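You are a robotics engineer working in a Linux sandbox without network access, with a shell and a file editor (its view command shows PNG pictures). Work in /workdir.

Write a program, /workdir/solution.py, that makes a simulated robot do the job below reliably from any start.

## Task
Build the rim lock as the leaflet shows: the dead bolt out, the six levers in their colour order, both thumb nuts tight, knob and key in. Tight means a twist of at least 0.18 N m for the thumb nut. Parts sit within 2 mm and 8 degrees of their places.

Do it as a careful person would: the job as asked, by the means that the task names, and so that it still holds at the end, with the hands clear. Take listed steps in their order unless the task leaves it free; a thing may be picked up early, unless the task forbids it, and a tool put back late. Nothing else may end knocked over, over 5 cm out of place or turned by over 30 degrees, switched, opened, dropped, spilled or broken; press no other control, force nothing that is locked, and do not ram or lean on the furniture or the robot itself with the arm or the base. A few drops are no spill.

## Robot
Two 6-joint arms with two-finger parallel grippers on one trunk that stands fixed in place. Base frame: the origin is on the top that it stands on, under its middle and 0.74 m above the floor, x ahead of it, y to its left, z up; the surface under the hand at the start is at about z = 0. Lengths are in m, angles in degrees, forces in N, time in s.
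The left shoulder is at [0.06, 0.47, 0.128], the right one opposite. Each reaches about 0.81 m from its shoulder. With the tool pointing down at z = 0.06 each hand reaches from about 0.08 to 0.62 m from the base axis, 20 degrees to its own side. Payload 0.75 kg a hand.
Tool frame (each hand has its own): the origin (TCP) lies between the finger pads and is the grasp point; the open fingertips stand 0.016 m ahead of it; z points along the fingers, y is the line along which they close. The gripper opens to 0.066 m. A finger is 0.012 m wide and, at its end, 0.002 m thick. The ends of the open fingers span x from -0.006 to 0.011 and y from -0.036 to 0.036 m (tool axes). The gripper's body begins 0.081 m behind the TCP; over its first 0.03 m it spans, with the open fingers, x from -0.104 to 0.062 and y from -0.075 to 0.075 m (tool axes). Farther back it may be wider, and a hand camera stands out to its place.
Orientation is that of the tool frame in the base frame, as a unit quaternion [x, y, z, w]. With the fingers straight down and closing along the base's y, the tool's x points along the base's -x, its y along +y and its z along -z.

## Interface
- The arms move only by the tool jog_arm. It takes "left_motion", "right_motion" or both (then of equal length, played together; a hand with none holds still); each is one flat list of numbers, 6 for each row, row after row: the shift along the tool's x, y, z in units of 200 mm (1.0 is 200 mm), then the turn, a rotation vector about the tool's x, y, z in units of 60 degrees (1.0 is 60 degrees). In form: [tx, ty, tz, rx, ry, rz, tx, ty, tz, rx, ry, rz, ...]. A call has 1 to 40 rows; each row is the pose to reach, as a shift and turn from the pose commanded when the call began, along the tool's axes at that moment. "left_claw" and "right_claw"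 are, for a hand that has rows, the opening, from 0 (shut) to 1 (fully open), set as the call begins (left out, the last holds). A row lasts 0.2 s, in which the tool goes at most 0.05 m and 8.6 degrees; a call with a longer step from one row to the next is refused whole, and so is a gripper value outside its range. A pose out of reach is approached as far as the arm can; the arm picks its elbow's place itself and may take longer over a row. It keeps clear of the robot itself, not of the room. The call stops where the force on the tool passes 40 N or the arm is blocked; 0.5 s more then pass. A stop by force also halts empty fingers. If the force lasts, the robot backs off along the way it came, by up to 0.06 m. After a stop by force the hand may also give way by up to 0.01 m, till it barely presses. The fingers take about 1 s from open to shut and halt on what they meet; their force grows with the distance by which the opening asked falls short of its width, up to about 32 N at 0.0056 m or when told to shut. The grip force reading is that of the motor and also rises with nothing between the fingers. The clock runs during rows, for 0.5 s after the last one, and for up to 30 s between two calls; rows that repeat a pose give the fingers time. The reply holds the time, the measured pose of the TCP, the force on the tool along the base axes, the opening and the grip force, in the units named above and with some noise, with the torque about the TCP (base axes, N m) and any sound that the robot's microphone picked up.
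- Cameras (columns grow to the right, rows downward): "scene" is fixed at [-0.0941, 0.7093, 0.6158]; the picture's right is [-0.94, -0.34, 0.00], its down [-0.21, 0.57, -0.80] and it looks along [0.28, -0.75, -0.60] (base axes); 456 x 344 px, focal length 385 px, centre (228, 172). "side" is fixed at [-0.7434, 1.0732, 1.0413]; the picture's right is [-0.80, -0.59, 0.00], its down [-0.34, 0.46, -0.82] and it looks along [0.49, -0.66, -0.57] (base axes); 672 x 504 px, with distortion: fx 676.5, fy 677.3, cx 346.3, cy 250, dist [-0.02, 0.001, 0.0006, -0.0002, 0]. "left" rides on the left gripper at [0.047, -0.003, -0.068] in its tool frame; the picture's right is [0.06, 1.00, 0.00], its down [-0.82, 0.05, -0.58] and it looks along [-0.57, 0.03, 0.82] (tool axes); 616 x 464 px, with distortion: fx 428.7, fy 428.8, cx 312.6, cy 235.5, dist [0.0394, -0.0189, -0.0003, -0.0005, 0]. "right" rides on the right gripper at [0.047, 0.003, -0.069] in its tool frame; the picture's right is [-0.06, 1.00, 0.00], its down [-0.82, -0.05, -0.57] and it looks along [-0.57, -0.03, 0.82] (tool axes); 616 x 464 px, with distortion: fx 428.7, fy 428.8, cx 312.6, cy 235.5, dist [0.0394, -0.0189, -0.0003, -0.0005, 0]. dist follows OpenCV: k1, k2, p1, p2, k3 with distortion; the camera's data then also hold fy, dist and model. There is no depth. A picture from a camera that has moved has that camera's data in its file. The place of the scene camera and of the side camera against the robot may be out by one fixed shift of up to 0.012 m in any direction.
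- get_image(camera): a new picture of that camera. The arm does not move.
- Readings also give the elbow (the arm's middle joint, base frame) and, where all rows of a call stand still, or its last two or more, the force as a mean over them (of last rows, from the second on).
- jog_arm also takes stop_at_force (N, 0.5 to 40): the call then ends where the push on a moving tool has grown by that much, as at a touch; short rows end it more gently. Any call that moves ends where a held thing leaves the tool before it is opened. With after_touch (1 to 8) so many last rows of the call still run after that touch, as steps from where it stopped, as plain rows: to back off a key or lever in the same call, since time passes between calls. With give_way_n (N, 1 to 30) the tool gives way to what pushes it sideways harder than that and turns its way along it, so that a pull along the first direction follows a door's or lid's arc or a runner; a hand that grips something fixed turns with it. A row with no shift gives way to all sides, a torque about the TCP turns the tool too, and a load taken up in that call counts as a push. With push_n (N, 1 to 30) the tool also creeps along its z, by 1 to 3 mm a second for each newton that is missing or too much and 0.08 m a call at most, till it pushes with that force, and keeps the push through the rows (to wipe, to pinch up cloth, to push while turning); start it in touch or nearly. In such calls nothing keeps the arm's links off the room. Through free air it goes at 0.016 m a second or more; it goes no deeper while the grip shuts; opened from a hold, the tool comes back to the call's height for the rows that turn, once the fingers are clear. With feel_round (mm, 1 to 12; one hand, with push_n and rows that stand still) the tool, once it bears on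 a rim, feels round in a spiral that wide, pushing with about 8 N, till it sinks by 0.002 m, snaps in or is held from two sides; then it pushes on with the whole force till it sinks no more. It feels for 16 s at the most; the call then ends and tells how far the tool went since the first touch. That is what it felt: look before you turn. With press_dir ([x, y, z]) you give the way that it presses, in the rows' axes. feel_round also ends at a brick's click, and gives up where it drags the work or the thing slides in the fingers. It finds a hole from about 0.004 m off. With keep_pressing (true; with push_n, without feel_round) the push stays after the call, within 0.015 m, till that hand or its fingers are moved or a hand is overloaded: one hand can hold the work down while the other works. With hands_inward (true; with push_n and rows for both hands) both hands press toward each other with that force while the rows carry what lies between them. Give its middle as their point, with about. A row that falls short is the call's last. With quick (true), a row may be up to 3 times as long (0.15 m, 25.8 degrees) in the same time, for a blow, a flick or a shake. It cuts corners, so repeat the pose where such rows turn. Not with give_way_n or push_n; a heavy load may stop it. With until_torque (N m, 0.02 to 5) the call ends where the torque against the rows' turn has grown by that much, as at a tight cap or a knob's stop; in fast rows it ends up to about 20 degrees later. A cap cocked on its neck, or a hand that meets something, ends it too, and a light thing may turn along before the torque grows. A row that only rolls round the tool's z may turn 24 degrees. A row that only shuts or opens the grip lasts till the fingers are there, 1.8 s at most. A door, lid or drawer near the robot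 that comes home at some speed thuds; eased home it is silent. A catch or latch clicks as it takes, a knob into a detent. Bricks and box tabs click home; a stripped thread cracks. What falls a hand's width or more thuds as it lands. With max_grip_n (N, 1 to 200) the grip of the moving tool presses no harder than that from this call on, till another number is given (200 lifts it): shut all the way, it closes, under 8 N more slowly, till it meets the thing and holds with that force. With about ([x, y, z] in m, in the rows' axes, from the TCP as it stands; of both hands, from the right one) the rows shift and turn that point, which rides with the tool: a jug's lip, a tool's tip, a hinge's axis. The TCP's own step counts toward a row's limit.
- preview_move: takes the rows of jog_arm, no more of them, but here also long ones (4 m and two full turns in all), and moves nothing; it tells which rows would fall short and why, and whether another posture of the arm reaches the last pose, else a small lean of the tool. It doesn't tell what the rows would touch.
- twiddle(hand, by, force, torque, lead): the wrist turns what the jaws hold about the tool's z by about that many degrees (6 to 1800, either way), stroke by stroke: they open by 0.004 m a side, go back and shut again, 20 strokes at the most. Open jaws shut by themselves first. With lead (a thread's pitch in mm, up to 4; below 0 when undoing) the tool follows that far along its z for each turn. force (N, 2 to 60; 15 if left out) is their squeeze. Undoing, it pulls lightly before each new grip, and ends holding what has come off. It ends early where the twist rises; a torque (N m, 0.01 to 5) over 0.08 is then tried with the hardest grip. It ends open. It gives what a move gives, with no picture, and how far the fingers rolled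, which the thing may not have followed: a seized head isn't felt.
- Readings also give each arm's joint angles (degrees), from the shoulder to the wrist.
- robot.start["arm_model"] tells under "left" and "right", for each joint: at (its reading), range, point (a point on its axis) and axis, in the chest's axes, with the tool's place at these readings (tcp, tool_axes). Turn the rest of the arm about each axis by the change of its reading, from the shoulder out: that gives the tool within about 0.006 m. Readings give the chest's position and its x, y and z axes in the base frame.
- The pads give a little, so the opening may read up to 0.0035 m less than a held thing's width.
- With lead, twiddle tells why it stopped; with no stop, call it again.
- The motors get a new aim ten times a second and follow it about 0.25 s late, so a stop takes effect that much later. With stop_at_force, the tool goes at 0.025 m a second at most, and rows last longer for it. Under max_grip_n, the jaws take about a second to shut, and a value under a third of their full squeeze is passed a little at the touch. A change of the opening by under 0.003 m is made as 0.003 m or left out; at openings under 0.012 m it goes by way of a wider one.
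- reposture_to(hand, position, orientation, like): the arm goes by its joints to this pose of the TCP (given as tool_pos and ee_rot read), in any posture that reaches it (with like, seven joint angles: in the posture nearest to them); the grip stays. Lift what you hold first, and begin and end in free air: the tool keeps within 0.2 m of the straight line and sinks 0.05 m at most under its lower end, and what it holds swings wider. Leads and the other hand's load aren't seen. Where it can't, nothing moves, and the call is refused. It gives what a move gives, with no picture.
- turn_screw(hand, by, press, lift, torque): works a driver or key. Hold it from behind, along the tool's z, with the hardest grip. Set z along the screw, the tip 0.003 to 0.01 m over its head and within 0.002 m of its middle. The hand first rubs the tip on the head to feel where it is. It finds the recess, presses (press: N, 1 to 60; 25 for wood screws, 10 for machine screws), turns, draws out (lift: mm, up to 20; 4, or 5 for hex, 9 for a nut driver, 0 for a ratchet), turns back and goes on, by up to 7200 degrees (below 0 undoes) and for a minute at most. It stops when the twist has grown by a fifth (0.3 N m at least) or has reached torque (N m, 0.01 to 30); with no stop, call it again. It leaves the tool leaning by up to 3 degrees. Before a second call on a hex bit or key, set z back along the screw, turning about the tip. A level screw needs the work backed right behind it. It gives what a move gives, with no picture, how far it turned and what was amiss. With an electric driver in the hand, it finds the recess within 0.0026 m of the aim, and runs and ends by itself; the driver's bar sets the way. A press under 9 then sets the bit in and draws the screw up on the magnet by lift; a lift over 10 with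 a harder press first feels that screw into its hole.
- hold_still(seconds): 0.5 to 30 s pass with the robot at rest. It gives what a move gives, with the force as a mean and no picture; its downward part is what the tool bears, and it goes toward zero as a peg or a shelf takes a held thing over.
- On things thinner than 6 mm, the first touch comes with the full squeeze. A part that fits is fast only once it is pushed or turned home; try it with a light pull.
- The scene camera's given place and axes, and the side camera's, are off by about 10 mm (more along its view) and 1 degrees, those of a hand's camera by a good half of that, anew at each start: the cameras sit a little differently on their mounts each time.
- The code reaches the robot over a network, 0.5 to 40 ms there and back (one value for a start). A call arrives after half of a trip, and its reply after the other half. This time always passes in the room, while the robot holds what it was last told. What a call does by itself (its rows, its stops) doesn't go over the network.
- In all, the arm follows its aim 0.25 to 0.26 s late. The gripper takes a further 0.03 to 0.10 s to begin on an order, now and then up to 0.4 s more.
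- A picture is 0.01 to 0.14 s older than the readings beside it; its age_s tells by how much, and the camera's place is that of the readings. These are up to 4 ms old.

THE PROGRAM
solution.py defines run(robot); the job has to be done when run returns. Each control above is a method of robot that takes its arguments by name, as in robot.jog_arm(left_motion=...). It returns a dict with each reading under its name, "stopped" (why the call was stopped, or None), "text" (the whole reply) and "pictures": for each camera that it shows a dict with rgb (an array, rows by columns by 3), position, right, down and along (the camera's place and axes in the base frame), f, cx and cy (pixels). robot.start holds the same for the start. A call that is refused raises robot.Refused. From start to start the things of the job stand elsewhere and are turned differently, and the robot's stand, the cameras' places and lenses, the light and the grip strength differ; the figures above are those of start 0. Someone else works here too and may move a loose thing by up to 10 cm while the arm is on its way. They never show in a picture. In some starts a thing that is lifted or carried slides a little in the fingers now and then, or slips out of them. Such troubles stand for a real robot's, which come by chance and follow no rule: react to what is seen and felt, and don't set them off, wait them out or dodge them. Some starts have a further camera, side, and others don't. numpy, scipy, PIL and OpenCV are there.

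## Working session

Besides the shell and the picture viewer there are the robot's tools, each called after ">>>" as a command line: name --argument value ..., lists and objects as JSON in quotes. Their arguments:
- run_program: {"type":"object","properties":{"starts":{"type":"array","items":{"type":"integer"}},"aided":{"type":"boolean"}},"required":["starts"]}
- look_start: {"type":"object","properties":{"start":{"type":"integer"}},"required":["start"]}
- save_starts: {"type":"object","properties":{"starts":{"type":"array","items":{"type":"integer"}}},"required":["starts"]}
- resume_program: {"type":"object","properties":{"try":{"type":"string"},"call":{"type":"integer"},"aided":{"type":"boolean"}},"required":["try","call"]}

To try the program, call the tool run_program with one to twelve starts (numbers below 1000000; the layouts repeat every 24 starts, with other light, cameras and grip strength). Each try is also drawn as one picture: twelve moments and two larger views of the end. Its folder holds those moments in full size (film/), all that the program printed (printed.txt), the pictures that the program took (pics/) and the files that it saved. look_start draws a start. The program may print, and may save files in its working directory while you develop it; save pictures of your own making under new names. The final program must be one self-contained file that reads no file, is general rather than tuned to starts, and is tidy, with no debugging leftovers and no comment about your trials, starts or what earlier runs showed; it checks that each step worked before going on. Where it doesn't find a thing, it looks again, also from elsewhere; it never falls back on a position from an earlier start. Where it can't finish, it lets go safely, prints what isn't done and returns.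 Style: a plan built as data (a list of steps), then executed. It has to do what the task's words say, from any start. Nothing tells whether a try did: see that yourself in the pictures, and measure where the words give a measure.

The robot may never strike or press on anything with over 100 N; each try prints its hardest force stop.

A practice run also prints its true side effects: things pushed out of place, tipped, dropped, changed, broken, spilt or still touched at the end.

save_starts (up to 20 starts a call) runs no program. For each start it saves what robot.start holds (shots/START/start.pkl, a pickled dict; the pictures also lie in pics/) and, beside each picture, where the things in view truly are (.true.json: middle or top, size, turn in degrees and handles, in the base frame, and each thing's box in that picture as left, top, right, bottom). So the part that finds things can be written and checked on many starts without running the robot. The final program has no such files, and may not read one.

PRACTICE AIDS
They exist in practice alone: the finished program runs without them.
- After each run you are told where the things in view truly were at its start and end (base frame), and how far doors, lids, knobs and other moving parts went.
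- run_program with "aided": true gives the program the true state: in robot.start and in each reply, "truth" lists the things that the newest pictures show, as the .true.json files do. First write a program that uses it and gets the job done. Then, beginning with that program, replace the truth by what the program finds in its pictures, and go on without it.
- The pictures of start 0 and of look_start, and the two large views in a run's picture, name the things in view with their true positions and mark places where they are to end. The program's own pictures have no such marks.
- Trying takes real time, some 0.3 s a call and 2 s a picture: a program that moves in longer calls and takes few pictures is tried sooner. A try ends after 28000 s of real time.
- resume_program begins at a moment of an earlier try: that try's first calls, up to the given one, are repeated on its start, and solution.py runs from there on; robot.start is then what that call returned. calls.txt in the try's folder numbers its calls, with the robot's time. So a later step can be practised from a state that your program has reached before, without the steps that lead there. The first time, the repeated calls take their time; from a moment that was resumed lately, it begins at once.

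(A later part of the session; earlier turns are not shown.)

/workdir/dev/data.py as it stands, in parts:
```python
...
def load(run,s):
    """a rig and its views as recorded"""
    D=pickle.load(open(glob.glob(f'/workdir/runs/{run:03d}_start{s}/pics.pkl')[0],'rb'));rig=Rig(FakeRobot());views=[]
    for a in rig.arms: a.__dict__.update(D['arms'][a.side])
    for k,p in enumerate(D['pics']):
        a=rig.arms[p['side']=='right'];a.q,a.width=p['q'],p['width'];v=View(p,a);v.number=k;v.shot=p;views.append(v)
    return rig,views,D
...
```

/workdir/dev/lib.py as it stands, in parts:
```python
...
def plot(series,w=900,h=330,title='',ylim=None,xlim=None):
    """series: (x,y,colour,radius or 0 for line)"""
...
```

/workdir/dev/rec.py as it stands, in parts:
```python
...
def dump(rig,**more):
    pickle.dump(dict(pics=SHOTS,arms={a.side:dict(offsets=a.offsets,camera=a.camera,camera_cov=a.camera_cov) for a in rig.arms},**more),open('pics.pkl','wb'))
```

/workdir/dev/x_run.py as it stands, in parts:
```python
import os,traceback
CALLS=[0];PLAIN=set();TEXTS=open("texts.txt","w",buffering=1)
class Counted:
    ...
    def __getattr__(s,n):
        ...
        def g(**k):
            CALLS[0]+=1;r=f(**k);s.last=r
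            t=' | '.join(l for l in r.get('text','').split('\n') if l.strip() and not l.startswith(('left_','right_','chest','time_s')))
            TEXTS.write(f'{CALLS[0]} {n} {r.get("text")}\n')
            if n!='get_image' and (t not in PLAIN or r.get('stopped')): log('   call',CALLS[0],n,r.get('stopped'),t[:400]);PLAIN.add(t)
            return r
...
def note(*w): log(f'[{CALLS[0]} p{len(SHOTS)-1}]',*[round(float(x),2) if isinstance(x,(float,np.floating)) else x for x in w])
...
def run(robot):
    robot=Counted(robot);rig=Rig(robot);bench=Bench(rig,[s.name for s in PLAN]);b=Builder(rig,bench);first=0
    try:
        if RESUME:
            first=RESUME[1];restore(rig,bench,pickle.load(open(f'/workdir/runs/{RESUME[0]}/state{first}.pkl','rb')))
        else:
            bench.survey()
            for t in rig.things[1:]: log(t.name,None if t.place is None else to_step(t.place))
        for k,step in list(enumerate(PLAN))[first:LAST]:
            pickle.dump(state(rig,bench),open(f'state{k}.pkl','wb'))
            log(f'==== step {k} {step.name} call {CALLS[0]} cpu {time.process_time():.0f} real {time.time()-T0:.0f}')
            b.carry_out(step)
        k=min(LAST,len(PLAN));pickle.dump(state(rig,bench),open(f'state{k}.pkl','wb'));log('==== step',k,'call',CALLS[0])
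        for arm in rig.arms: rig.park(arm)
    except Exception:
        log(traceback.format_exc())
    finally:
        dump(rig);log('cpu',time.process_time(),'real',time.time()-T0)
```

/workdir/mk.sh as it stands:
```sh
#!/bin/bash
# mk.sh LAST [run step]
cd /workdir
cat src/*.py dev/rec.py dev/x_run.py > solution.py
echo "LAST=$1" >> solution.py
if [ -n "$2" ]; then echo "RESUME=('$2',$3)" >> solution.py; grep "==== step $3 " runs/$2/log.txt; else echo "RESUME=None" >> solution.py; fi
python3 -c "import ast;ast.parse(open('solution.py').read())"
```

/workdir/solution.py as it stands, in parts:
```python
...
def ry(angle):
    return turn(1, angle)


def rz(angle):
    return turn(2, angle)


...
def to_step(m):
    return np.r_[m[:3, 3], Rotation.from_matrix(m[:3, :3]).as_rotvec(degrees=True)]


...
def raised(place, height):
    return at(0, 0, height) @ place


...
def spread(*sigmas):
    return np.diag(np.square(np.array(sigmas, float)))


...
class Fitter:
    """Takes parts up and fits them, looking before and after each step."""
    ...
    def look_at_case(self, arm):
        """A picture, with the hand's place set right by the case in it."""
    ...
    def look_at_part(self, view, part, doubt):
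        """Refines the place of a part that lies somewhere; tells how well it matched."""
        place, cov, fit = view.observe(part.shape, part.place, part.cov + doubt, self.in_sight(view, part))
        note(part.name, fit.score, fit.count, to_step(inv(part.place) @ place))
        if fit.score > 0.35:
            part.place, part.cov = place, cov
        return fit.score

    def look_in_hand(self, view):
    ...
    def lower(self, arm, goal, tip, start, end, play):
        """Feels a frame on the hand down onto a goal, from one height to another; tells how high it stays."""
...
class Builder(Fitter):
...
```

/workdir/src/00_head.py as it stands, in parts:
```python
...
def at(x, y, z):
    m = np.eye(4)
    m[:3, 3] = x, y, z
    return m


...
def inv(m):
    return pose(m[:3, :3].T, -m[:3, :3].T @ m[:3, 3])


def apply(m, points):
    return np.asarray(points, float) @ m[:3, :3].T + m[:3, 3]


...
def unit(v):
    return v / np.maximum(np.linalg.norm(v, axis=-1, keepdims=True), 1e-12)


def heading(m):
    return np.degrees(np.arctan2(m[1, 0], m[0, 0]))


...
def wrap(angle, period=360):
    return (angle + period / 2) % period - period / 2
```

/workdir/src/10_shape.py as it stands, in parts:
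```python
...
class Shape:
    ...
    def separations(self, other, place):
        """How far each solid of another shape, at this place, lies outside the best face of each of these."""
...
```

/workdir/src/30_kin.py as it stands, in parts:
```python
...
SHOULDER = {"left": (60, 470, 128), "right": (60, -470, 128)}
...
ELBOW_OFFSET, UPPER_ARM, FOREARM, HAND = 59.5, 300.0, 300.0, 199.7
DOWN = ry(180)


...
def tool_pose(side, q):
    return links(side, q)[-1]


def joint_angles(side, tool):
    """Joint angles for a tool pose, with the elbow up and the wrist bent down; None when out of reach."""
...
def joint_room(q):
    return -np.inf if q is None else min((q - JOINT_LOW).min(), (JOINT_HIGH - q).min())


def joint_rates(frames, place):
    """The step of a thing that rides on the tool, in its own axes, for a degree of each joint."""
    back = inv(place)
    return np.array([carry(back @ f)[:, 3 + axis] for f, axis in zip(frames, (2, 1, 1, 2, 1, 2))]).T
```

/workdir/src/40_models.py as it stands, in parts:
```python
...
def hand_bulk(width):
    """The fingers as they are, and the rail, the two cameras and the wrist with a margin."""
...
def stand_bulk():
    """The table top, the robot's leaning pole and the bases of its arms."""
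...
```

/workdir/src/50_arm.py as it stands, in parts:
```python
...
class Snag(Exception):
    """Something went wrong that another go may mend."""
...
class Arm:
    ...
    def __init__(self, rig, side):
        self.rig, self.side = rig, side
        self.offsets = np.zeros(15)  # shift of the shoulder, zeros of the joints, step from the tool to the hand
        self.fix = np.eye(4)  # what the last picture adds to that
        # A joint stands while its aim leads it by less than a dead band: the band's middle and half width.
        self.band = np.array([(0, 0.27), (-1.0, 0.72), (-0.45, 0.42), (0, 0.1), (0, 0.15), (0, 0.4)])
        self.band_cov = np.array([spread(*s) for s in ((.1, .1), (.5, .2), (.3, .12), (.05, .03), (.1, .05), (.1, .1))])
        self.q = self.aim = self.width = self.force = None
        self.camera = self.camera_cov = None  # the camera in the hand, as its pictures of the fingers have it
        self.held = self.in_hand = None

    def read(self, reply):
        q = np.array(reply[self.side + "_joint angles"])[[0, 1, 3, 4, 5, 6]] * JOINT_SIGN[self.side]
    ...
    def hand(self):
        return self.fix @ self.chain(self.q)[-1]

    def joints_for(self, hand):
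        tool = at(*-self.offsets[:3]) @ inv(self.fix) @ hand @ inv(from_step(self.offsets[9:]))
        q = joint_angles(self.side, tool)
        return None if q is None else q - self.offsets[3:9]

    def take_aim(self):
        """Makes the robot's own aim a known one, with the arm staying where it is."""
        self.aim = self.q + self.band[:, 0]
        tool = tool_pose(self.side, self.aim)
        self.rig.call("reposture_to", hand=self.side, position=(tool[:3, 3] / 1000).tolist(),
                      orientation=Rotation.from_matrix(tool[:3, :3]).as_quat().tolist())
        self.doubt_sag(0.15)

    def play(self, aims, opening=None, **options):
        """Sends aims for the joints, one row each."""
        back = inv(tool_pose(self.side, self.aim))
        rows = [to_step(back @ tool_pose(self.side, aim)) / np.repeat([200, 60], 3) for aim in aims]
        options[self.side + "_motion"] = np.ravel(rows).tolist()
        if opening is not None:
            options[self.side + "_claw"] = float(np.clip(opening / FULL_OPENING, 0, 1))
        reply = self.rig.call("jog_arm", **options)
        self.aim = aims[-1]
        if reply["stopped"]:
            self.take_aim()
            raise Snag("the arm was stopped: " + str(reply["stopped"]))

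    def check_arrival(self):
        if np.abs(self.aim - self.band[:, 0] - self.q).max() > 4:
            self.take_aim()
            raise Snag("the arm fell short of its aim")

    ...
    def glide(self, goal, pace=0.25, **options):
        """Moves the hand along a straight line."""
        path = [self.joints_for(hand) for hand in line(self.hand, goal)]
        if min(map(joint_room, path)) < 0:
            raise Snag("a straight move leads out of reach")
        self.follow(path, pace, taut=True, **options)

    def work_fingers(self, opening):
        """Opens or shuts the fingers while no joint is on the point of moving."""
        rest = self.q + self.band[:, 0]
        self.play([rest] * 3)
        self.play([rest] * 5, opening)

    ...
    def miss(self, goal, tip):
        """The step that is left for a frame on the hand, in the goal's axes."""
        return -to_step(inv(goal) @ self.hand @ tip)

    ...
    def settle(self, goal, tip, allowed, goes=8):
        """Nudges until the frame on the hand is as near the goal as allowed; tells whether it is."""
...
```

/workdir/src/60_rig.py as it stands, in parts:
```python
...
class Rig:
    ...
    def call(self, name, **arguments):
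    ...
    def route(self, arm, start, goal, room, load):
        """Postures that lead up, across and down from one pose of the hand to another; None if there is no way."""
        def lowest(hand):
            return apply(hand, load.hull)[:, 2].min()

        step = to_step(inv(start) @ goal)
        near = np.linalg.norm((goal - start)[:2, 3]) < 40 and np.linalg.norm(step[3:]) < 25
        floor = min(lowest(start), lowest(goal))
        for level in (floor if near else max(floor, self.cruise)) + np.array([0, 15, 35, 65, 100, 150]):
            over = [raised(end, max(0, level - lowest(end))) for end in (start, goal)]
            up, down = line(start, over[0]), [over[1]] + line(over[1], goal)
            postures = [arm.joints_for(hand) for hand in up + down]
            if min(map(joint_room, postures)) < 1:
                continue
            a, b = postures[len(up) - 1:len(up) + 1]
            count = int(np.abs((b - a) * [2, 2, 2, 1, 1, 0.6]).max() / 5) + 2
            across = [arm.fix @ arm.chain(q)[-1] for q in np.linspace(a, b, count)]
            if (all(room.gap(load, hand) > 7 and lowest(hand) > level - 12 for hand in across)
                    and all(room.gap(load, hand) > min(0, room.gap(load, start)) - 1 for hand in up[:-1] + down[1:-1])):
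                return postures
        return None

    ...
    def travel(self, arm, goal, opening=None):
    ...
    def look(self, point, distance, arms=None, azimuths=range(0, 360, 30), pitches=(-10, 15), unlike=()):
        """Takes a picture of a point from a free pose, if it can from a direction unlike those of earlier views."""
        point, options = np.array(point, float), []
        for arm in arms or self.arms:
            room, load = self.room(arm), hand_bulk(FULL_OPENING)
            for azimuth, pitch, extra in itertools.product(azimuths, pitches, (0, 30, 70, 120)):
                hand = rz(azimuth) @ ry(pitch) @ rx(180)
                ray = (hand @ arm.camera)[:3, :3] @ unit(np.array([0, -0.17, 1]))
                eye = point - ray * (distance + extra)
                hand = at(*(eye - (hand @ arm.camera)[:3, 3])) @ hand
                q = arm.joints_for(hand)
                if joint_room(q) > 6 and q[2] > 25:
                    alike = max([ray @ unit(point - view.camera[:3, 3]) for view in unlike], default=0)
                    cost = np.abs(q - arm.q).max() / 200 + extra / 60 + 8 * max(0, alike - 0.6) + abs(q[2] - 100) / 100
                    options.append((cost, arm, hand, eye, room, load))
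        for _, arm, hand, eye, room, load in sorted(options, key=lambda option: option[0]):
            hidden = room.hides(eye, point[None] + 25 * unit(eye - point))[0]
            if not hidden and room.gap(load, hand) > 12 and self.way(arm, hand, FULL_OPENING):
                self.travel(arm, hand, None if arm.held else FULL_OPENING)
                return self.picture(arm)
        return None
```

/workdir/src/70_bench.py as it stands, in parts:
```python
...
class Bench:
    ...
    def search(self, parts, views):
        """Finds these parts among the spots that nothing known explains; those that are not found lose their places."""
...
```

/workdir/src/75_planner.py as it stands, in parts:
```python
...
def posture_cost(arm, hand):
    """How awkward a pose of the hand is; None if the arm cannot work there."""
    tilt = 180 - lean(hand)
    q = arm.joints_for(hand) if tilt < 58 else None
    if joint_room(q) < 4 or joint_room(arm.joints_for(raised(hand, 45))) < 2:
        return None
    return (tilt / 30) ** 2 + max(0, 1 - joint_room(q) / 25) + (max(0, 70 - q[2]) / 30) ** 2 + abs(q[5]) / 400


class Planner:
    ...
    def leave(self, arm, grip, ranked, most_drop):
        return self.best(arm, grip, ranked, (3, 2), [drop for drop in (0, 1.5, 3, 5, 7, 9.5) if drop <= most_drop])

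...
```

```bash
cd /workdir && cat > tmp/p1.py <<'EOF'
exec(open('/workdir/dev/data.py').read())
import re
out=pickle.load(open('runs/018_start0/prev.pkl','rb'));S=[]
why=collections.Counter()
for side,pole,P,t in out:
    m=re.search(r'\(row (\d+): (.*?); short by ([\d.]+) m and ([\d.]+)',t)
    why[m.group(2)[:30] if m else t[:40]]+=1
    if m and 'body' in m.group(2) and int(m.group(1))>=6 and float(m.group(4))<1.5:
        k=int(m.group(1))-5;d=unit((P[0]-P[1])[:3,3]);S.append((side,pole,at(*(d*float(m.group(3))*1000))@P[k]))
print(why,len(S))
st=stand_bulk();st.corners=st.corners[1:];hb=hand_bulk(66)
for pole in(False,True):
    rows=[]
    for side,p,H in S:
        if p!=pole: continue
        G=np.maximum(st.separations(hb,H),hb.separations(st,inv(H)).T);i,j=np.unravel_index(G.argmin(),G.shape)
        c=np.array([0,0.]) if pole else np.array(SHOULDER[side][:2],float);v=c-H[:2,3]
        az=wrap(np.degrees(np.arctan2(v[1],v[0]))-heading(H));pitch=np.degrees(np.arcsin(-H[2,0]))
        rows.append((az,pitch,H[2,3],np.linalg.norm(v),G.min(),i,j,joint_angles(side,H)[2]))
    rows=np.array(rows);print('pole',pole,len(rows))
    for a0 in range(-180,180,30):
        r=rows[(rows[:,0]>=a0)&(rows[:,0]<a0+30)&(abs(rows[:,1])<1)];r2=rows[(rows[:,0]>=a0)&(rows[:,0]<a0+30)&(abs(rows[:,1])>=1)]
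        if len(r): print(a0,len(r),'r',r[:,3].min().round(),r[:,3].max().round(),'gap',np.percentile(r[:,4],[0,50,100]).round(),set(map(tuple,r[:,5:7].astype(int).tolist())),'| pitched gap',np.percentile(r2[:,4],[0,50,100]).round() if len(r2) else '')
pickle.dump(S,open('tmp/bound.pkl','wb'))
EOF
python3 tmp/p1.py
```

```text
Counter({"the arm would meet the robot's": 425, 'joint 6 at its end (1 is at th': 87, 'every row is in reach': 7, "the arm can't take that pose f": 1}) 425
pole False 229
-180 4 r 135.0 158.0 gap [-44. -19. -10.] {(9, 17), (5, 17)} | pitched gap [-24. -24. -24.]
-150 10 r 145.0 174.0 gap [-12.  18.  34.] {(5, 14), (5, 17), (9, 14), (4, 14), (9, 17)} | pitched gap [19. 30. 40.]
-120 12 r 160.0 181.0 gap [17. 28. 37.] {(5, 14), (8, 14), (9, 14), (4, 14)} | pitched gap [16. 28. 35.]
-90 21 r 157.0 181.0 gap [14. 29. 41.] {(7, 4), (8, 14), (5, 14), (4, 14), (3, 3), (7, 2), (9, 14)} | pitched gap [15. 25. 33.]
-60 21 r 147.0 181.0 gap [13. 27. 34.] {(7, 4), (8, 14), (3, 4), (5, 14), (7, 0), (4, 14), (3, 3), (9, 14), (7, 2)} | pitched gap [ 7. 18. 26.]
-30 9 r 123.0 159.0 gap [ 1. 14. 26.] {(4, 15), (5, 15)} | pitched gap [-33.  -5.  15.]
0 9 r 124.0 153.0 gap [ 2. 15. 27.] {(4, 15), (5, 15), (8, 15), (9, 15)} | pitched gap [-27.  14.  27.]
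30 14 r 158.0 181.0 gap [17. 25. 35.] {(8, 14), (5, 14), (7, 10), (3, 10), (7, 9), (3, 9), (4, 14), (7, 11), (3, 11)} | pitched gap [ 2. 18. 32.]
60 13 r 164.0 179.0 gap [21. 31. 38.] {(8, 14), (7, 7), (5, 14), (7, 10), (3, 10), (9, 14), (4, 14)} | pitched gap [15. 26. 36.]
90 17 r 161.0 181.0 gap [23. 30. 38.] {(8, 14), (5, 14), (3, 10), (9, 14), (4, 14)} | pitched gap [20. 29. 32.]
120 12 r 155.0 181.0 gap [-2. 22. 34.] {(8, 14), (5, 14), (7, 10), (5, 17), (9, 17), (7, 11)} | pitched gap [-4.  3.  6.]
150 5 r 134.0 154.0 gap [-45. -33. -19.] {(9, 17), (5, 17)} | pitched gap [-16. -13. -10.]
pole True 196
-180 15 r 65.0 138.0 gap [-21. -17. -10.] {(2, 14), (2, 16), (2, 17)} | pitched gap [-22. -13.  -1.]
-150 17 r 73.0 123.0 gap [-25. -16.  -8.] {(2, 14), (2, 17), (1, 5), (1, 14), (1, 4), (1, 6)} | pitched gap [-40. -22.  -4.]
-120 8 r 85.0 112.0 gap [-20. -15.  -7.] {(1, 6), (1, 14), (1, 4)} | pitched gap [-22. -15. -12.]
-90 9 r 85.0 104.0 gap [-18. -15. -14.] {(2, 14), (1, 6), (1, 4), (1, 5)} | pitched gap [-23. -17. -16.]
-60 16 r 74.0 102.0 gap [-18. -10.  -4.] {(1, 6), (1, 14), (1, 15)} | pitched gap [-26. -13.   1.]
-30 12 r 64.0 79.0 gap [-18. -14.  -8.] {(2, 15), (1, 6)} | pitched gap [-43. -16. -10.]
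0 14 r 65.0 86.0 gap [-22. -17.  -9.] {(2, 15), (1, 13), (1, 15)} | pitched gap [-26.  -8.   3.]
30 10 r 75.0 100.0 gap [-15. -10.  -2.] {(1, 13), (1, 14)} | pitched gap [-34. -34. -34.]
60 11 r 89.0 107.0 gap [-22. -15.  -7.] {(2, 14), (1, 12), (1, 13)} | pitched gap [-23. -17.  -9.]
90 9 r 92.0 113.0 gap [-20. -16.  -8.] {(2, 14), (1, 12), (1, 13), (1, 14)} | pitched gap [-21. -15.  -9.]
120 11 r 82.0 106.0 gap [-22. -17.  -8.] {(2, 14), (1, 13), (1, 14), (2, 17)} | pitched gap [-34. -17.  -5.]
150 9 r 80.0 134.0 gap [-22. -19. -14.] {(2, 17)} | pitched gap [-26. -16. -16.]
```

```bash
cd /workdir && cat > tmp/p2.py <<'EOF'
exec(open('/workdir/dev/data.py').read())
S=pickle.load(open('tmp/bound.pkl','rb'));ser=[];rows=[]
for side,p,H in S:
    if p: continue
    c=np.array(SHOULDER[side][:2],float);v=c-H[:2,3];az=wrap(np.degrees(np.arctan2(v[1],v[0]))-heading(H));pitch=np.degrees(np.arcsin(-H[2,0]))
    q=joint_angles(side,H);rows.append((az,pitch,H[2,3],np.linalg.norm(v),*q,np.degrees(np.arctan2(-v[1],-v[0]))*np.sign(c[1])))
R=np.array(rows);F=R[abs(R[:,1])<1];P=R[abs(R[:,1])>=1]
col=lambda z:(int(255*(70-z)/55),0,int(255*(z-15)/55))
a=plot([(np.array([r[0]]),np.array([r[3]]),col(r[2]),4) for r in F],1400,500,'r vs az (blue low, red high)')
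b=plot([(np.array([r[2]]),np.array([r[3]]),(0,int(255*abs(r[0])/180),0),4) for r in F if abs(abs(r[0])-90)<30],700,400,'r vs z, az 90')
c=plot([(np.array([r[10]]),np.array([r[3]]),col(r[2]),4) for r in F if abs(abs(r[0])-90)<30],700,400,'r vs theta, az 90')
cv2.imwrite('tmp/a.png',np.vstack([a,np.hstack([b,c])]))
print(P[np.argsort(P[:,0])][:,:4].round().astype(int).tolist())
EOF
python3 tmp/p2.py
```

```text
[[-158, -4, 36, 154], [-136, 44, 68, 154], [-125, 16, 47, 152], [-119, -23, 33, 188], [-109, 43, 22, 166], [-108, 45, 61, 152], [-100, -17, 22, 189], [-97, 43, 38, 172], [-97, 35, 60, 170], [-93, 33, 58, 168], [-92, 5, 68, 162], [-90, 13, 66, 159], [-85, 48, 39, 188], [-81, 10, 37, 181], [-80, -20, 39, 176], [-76, -18, 60, 156], [-72, 2, 50, 174], [-72, 37, 21, 197], [-69, 21, 34, 181], [-68, -3, 61, 160], [-66, 8, 27, 187], [-61, 47, 23, 204], [-56, -10, 44, 164], [-53, -30, 34, 154], [-52, 43, 38, 207], [-50, -19, 34, 156], [-48, -22, 24, 145], [-38, 15, 40, 184], [-36, -13, 35, 144], [-36, 43, 15, 224], [-30, 20, 52, 161], [-23, 27, 53, 167], [-20, 6, 26, 155], [-15, 16, 33, 158], [-14, -16, 28, 133], [-12, 26, 48, 165], [-8, 35, 60, 169], [-6, 2, 30, 137], [4, 19, 64, 137], [7, 7, 33, 141], [7, -12, 67, 128], [7, -21, 27, 126], [8, -9, 35, 129], [9, -26, 34, 124], [12, 16, 53, 144], [13, 20, 30, 196], [14, 1, 21, 151], [20, -31, 49, 129], [21, 7, 25, 162], [21, 31, 54, 174], [34, 15, 52, 164], [39, -34, 27, 134], [42, 50, 41, 209], [42, -19, 52, 154], [43, 2, 38, 173], [54, -34, 22, 155], [56, 4, 16, 180], [56, -20, 57, 151], [63, 11, 26, 180], [64, 20, 28, 179], [65, 22, 51, 183], [65, 11, 18, 182], [68, -5, 25, 172], [69, -1, 40, 177], [75, -16, 56, 161], [79, -34, 35, 169], [83, -16, 67, 164], [86, 16, 65, 158], [87, -11, 47, 174], [92, 30, 28, 167], [94, 35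, 33, 172], [95, -32, 33, 173], [99, 33, 59, 163], [101, -16, 19, 193], [108, -21, 53, 184], [120, 35, 21, 163], [126, -31, 39, 184], [128, -17, 63, 161], [148, 9, 40, 156], [150, -7, 54, 162], [165, 16, 55, 126], [170, -21, 45, 202]]
```

View /workdir/tmp/a.png

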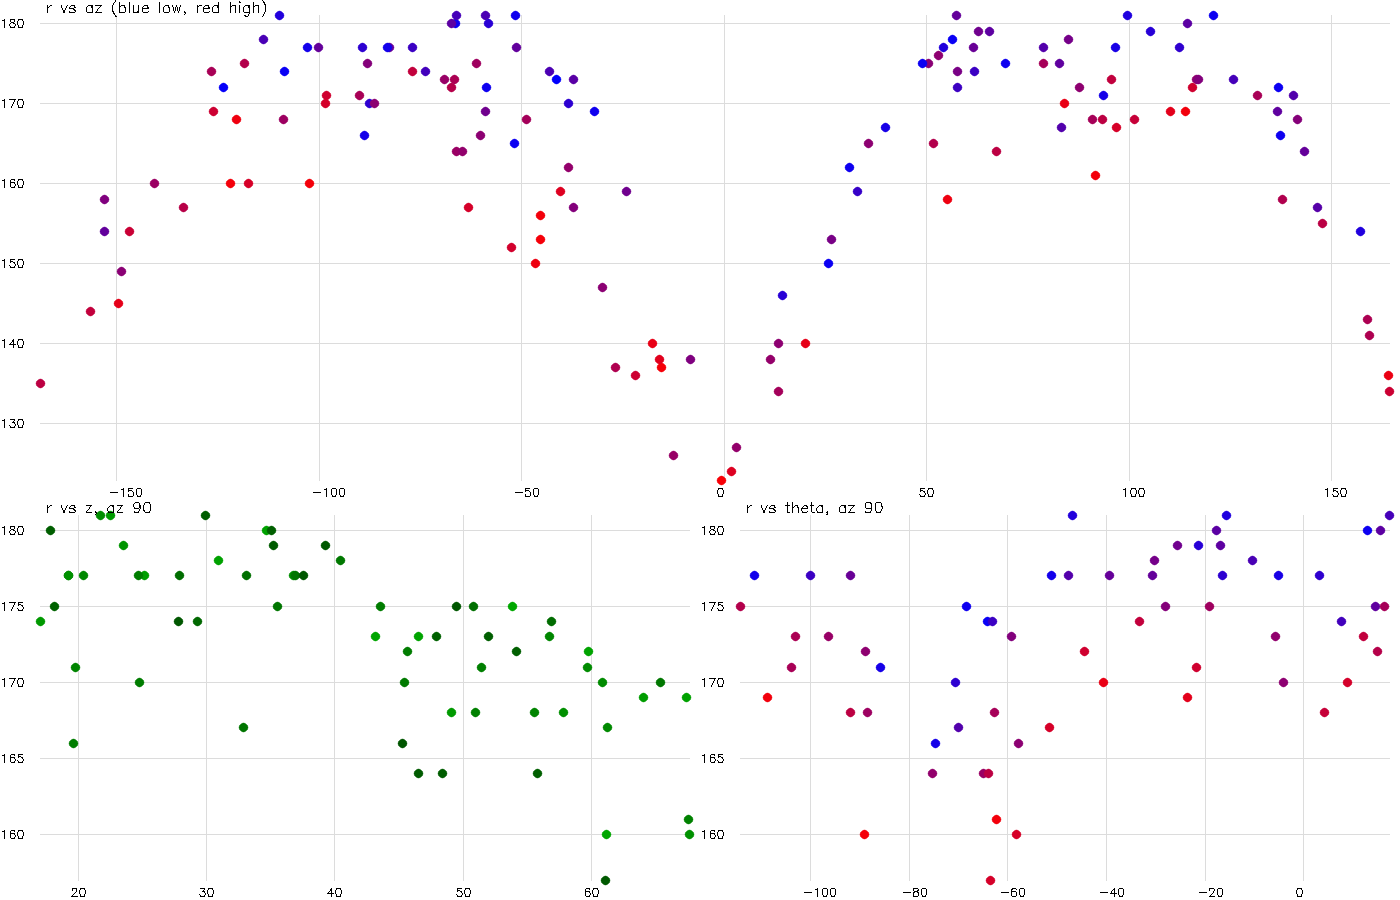

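```bash
cd /workdir && cat > tmp/p3.py <<'EOF'
exec(open('/workdir/dev/data.py').read())
S=[(s,H) for s,p,H in pickle.load(open('tmp/bound.pkl','rb')) if not p]
def pts(hx,hy,zb):
    u=np.linspace(-1,1,9);ring=np.vstack([np.c_[u*hx,np.full(9,s*hy)] for s in(1,-1)]+[np.c_[np.full(9,s*hx),u*hy] for s in(1,-1)])
    return np.vstack([np.c_[ring,np.full(len(ring),z)] for z in(-zb,-zb-30)])
def clear(p,side,H):
    hx,hy,zb,R,zc,Rf=p[:6]
    w=apply(H,pts(hx,hy,zb))-[*SHOULDER[side][:2],0];r=np.hypot(w[:,0],w[:,1])
    a=(np.hypot(r,np.maximum(w[:,2]-zc,0))-R).min()
    w=apply(H,np.array([(x,y,z) for x in(-15,15) for y in(-60,60) for z in(-30,-70)]+[(0,y,16) for y in(-36,36)],float))-[*SHOULDER[side][:2],0];r=np.hypot(w[:,0],w[:,1])
    return min(a,(np.hypot(r,np.maximum(w[:,2]-zc,0))-Rf).min())
f=lambda p:np.array([clear(p,s,H) for s,H in S])
for p0 in([30,75,81,100,100,100],[35,75,81,100,80,80]):
    r=least_squares(f,p0,loss='soft_l1',f_scale=3);e=f(r.x);print(r.x.round(1),np.percentile(e,[0,5,25,50,75,95,99,100]).round(1))
for k in np.argsort(-e)[:14]:
    side,H=S[k];v=np.array(SHOULDER[side][:2])-H[:2,3];print(round(e[k],1),'az',round(wrap(np.degrees(np.arctan2(v[1],v[0]))-heading(H))),'pitch',round(np.degrees(np.arcsin(-H[2,0]))),'z',round(H[2,3]),'r',round(np.linalg.norm(v)),joint_angles(side,H).round())
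EOF
python3 tmp/p3.py
```

```text
[ 20.8  54.1  45.2 124.5  43.6 116.5] [-11.9  -7.9  -3.3  -0.    2.7   6.8  14.   41.1]
[ 16.1  51.8  44.9 128.4  45.2 114.2] [-12.6  -8.1  -3.5   0.    3.    7.1  13.9  41.2]
41.2 az 170 pitch -21 z 45 r 202 [  7. -31. 159.  11.  33. 156.]
29.6 az 13 pitch 20 z 30 r 196 [-88. -28. 161. -14.  29.  31.]
15.3 az -36 pitch 43 z 15 r 224 [ -81.   -9.  164.   80.   41. -142.]
10.5 az 7 pitch -12 z 67 r 128 [ -7. -28. 150.   1.  70.   5.]
10.3 az -85 pitch 48 z 39 r 188 [ -38.    1.  146.   40.   70. -152.]
10.1 az 101 pitch -16 z 19 r 193 [-43. -13. 151.  22.  46.  69.]
9.2 az -38 pitch 15 z 40 r 184 [ 12. -28. 156.  16.  43. -61.]
8.9 az -72 pitch 37 z 21 r 197 [ -17.   -5.  152.   44.   55. -140.]
8.7 az -136 pitch 44 z 68 r 154 [  21.    1.  135.   16.   86. -164.]
8.5 az -37 pitch 0 z 34 r 173 [ 15. -22. 152.   0.  49. -37.]
8.1 az 42 pitch -19 z 52 r 154 [-29. -15. 145.  10.  67.  24.]
7.2 az -97 pitch 35 z 60 r 170 [ -51.  -11.  145.   28.   71. -144.]
6.9 az -24 pitch 0 z 39 r 159 [ 17. -26. 154.   0.  52. -24.]
6.7 az -100 pitch -17 z 22 r 189 [-87. -14. 151. -23.  47. -66.]
```

```bash
cd /workdir && cat > dev/ed.py <<'EOF'
def sub(f,a,b):
    f='/workdir/'+f;s=open(f).read();assert s.count(a)==1,(f,a,s.count(a));open(f,'w').write(s.replace(a,b))
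EOF
python3 - <<'EOF'
exec(open('dev/ed.py').read())
sub('src/30_kin.py','''def joint_rates(''','''def base_room(side, q):
    """How far the hand stays outside the dome round the arm's base that the robot keeps it out of."""
    points = apply(tool_pose(side, q), HAND_CORE) - (*SHOULDER[side][:2], 44)
    return np.linalg.norm(np.maximum(points, (-np.inf, -np.inf, 0)), axis=1).min() - 124.5


def joint_rates(''')
sub('src/30_kin.py','''DOWN = ry(180)
''','''HAND_CORE = [*itertools.product((-21, 0, 21), (-54, -27, 0, 27, 54), (-45, -75)), (0, 28, 12), (0, -28, 12)]
DOWN = ry(180)
''')
sub('src/50_arm.py','''        q = joint_angles(self.side, tool)
        return None if q is None else q - self.offsets[3:9]
''','''        q = joint_angles(self.side, tool)
        return None if q is None else q - self.offsets[3:9]

    def room_at(self, q):
        """Roughly how many degrees or millimetres a posture is from the limits of the joints and of the robot's body."""
        return -np.inf if q is None else min(joint_room(q), base_room(self.side, q) - self.caution)
''')
sub('src/50_arm.py','''        self.held = self.in_hand = None
''','''        self.held = self.in_hand = None
        self.caution = 3
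''')
sub('src/50_arm.py','''            raise Snag("the arm was stopped: " + str(reply["stopped"]))
''','''            raise Snag("the arm was stopped: " + str(reply["stopped"]))
        if "out of reach" in reply["text"]:
            self.caution += 6 * ("body" in reply["text"])
            self.take_aim()
            raise Snag("the arm could not follow its way")
''')
sub('src/60_rig.py','min(map(joint_room, postures)) < 1','min(map(arm.room_at, postures)) < min(1, arm.room_at(arm.q) - 3)')
sub('src/60_rig.py','if joint_room(q) > 6 and','if arm.room_at(q) > 6 and')
sub('src/75_planner.py','''    if joint_room(q) < 4 or joint_room(arm.joints_for(raised(hand, 45))) < 2:
        return None
    return (tilt / 30) ** 2 + max(0, 1 - joint_room(q) / 25)''','''    room = arm.room_at(q)
    if room < 4 or arm.room_at(arm.joints_for(raised(hand, 45))) < 2:
        return None
    return (tilt / 30) ** 2 + max(0, 1 - room / 25)''')
sub('dev/x_run.py',"'chest','time_s'","'chest','time_s','left joints allow','right joints allow'")
sub('dev/x_run.py',"[first:LAST]:\n","[first:LAST]:\n            if k in SKIP: continue\n")
sub('dev/x_run.py',"CALLS=[0];","SKIP=();CALLS=[0];")
EOF
cat > dev/x_nut.py <<'EOF'
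SKIP=range(11)
_fit=Fitter.fit
def fit(self,step,part,move):
    if step.name!='thumb nut': return _fit(self,step,part,move)
    arm=move.arm;base=self.bench.case;seat=inv(base.place)@move.leave.place
    self.rig.travel(arm, raised(base.place @ seat, step.entry + 10) @ inv(arm.in_hand))
    view=self.look_at_case(arm);self.look_in_hand(view)
    target=base.place@seat;goal=at(*apply(base.place @ step.seat, step.lead)) @ rz(heading(base.place));tip=arm.in_hand@inv(target)@goal
    arm.settle(raised(goal, step.entry + 3.5), tip, (0.8, 0.8, 1.5, 1.5, 1.5, 5));note('over',arm.miss(goal,tip))
    self.lower(arm,goal,tip,step.entry,5,step.play)
    self.look_in_hand(self.look_at_case(arm));note('on',arm.miss(goal,arm.in_hand@inv(target)@goal))
    part.place=arm.hand@arm.in_hand;arm.held=None
    for k in range(4):
        r=self.rig.call('twiddle',hand=arm.side,by=1800 if k else 360,lead=0.8,torque=0.3)
        note('twiddled',arm.miss(goal,tip),arm.width,arm.force,arm.q,time.time()-T0)
        part.cov=spread(.3,.3,3,1,1,1);self.look_at_part(self.look_at_case(arm),part,0);note('nut',to_step(inv(goal)@part.place),[t['centre'] for t in self.rig.robot.last['truth'] if 'nut' in t['name']])
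        if 'twist' in r['text'] or 'tight' in r['text']: break
    arm.take_aim();arm.work_fingers(35);arm.glide(raised(arm.hand,40));part.place=base.place@step.seat
Fitter.fit=fit
_co=Builder.carry_out
def co(self,step):
    if step.name=='thumb nut':
        n=[p for p in self.bench.parts if p.name==step.name and not p.fitted]
        if len(n)==2 and abs(n[0].place[1,3])>abs(n[1].place[1,3]): n[0].place,n[1].place=n[1].place,n[0].place
    _co(self,step)
Builder.carry_out=co
EOF
./mk.sh 17; cat dev/x_nut.py >> solution.py
```

```text
(no output)
```

>>> run_program --starts '[0]' --aided true

```text
start 0: the program ran to its end; ended at 1047 s after 315 calls; force stops 0; side effects: none; picture: runs/019_start0/film.png
truly, at the start (base frame, m): dead bolt middle [0.041, -0.192, 0.031], turned -94.0 degrees; red-marked lever middle [0.099, 0.195, 0.021], turned -79.0 degrees; white-marked lever middle [0.024, 0.28, 0.021], turned -79.0 degrees; blue-marked lever middle [0.156, 0.206, 0.021], turned -79.0 degrees; black-marked lever middle [0.081, 0.291, 0.021], turned -79.0 degrees; green-marked lever middle [0.042, 0.184, 0.021], turned -79.0 degrees; purple-marked lever middle [0.137, 0.302, 0.021], turned -79.0 degrees; key bush middle [0.262, -0.268, 0.017], turned 88.0 degrees; latch bolt middle [0.097, -0.197, 0.029], turned -94.0 degrees; knob follower middle [0.132, -0.358, 0.012], turned 155.0 degrees; latch spring middle [0.035, -0.298, 0.016], turned 176.0 degrees; rim lock cover middle [0.276, 0.269, 0.03], turned -86.0 degrees; door knob middle [0.263, -0.068, 0.034], turned -87.0 degrees; pipe key middle [0.157, -0.23, 0.042], turned -94.0 degrees; thumb nut middle [0.239, -0.138, 0.007], turned 15.0 degrees; thumb nut middle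 [0.194, -0.426, 0.007], turned -40.0 degrees
truly, at the end (base frame, m): dead bolt middle [0.041, -0.192, 0.031], turned -94.0 degrees; red-marked lever middle [0.099, 0.195, 0.021], turned -79.0 degrees; white-marked lever middle [0.024, 0.28, 0.021], turned -79.0 degrees; blue-marked lever middle [0.156, 0.206, 0.021], turned -79.0 degrees; black-marked lever middle [0.081, 0.291, 0.021], turned -79.0 degrees; green-marked lever middle [0.042, 0.184, 0.021], turned -79.0 degrees; purple-marked lever middle [0.137, 0.302, 0.021], turned -79.0 degrees; key bush middle [0.262, -0.268, 0.017], turned 88.0 degrees; latch bolt middle [0.097, -0.197, 0.029], turned -94.0 degrees; knob follower middle [0.211, -0.013, 0.021], turned -85.0 degrees; latch spring middle [0.035, -0.298, 0.017], turned 176.0 degrees; rim lock cover middle [0.183, -0.009, 0.041], turned -90.0 degrees; door knob middle [0.211, -0.017, 0.048], turned -83.0 degrees; pipe key middle [0.153, -0.008, 0.049], turned -90.0 degrees; thumb nut middle [0.15, -0.056, 0.042], turned 96.0 degrees; cover board middle [0.276, 0.269, 0.011], turned -86.0 degrees
```

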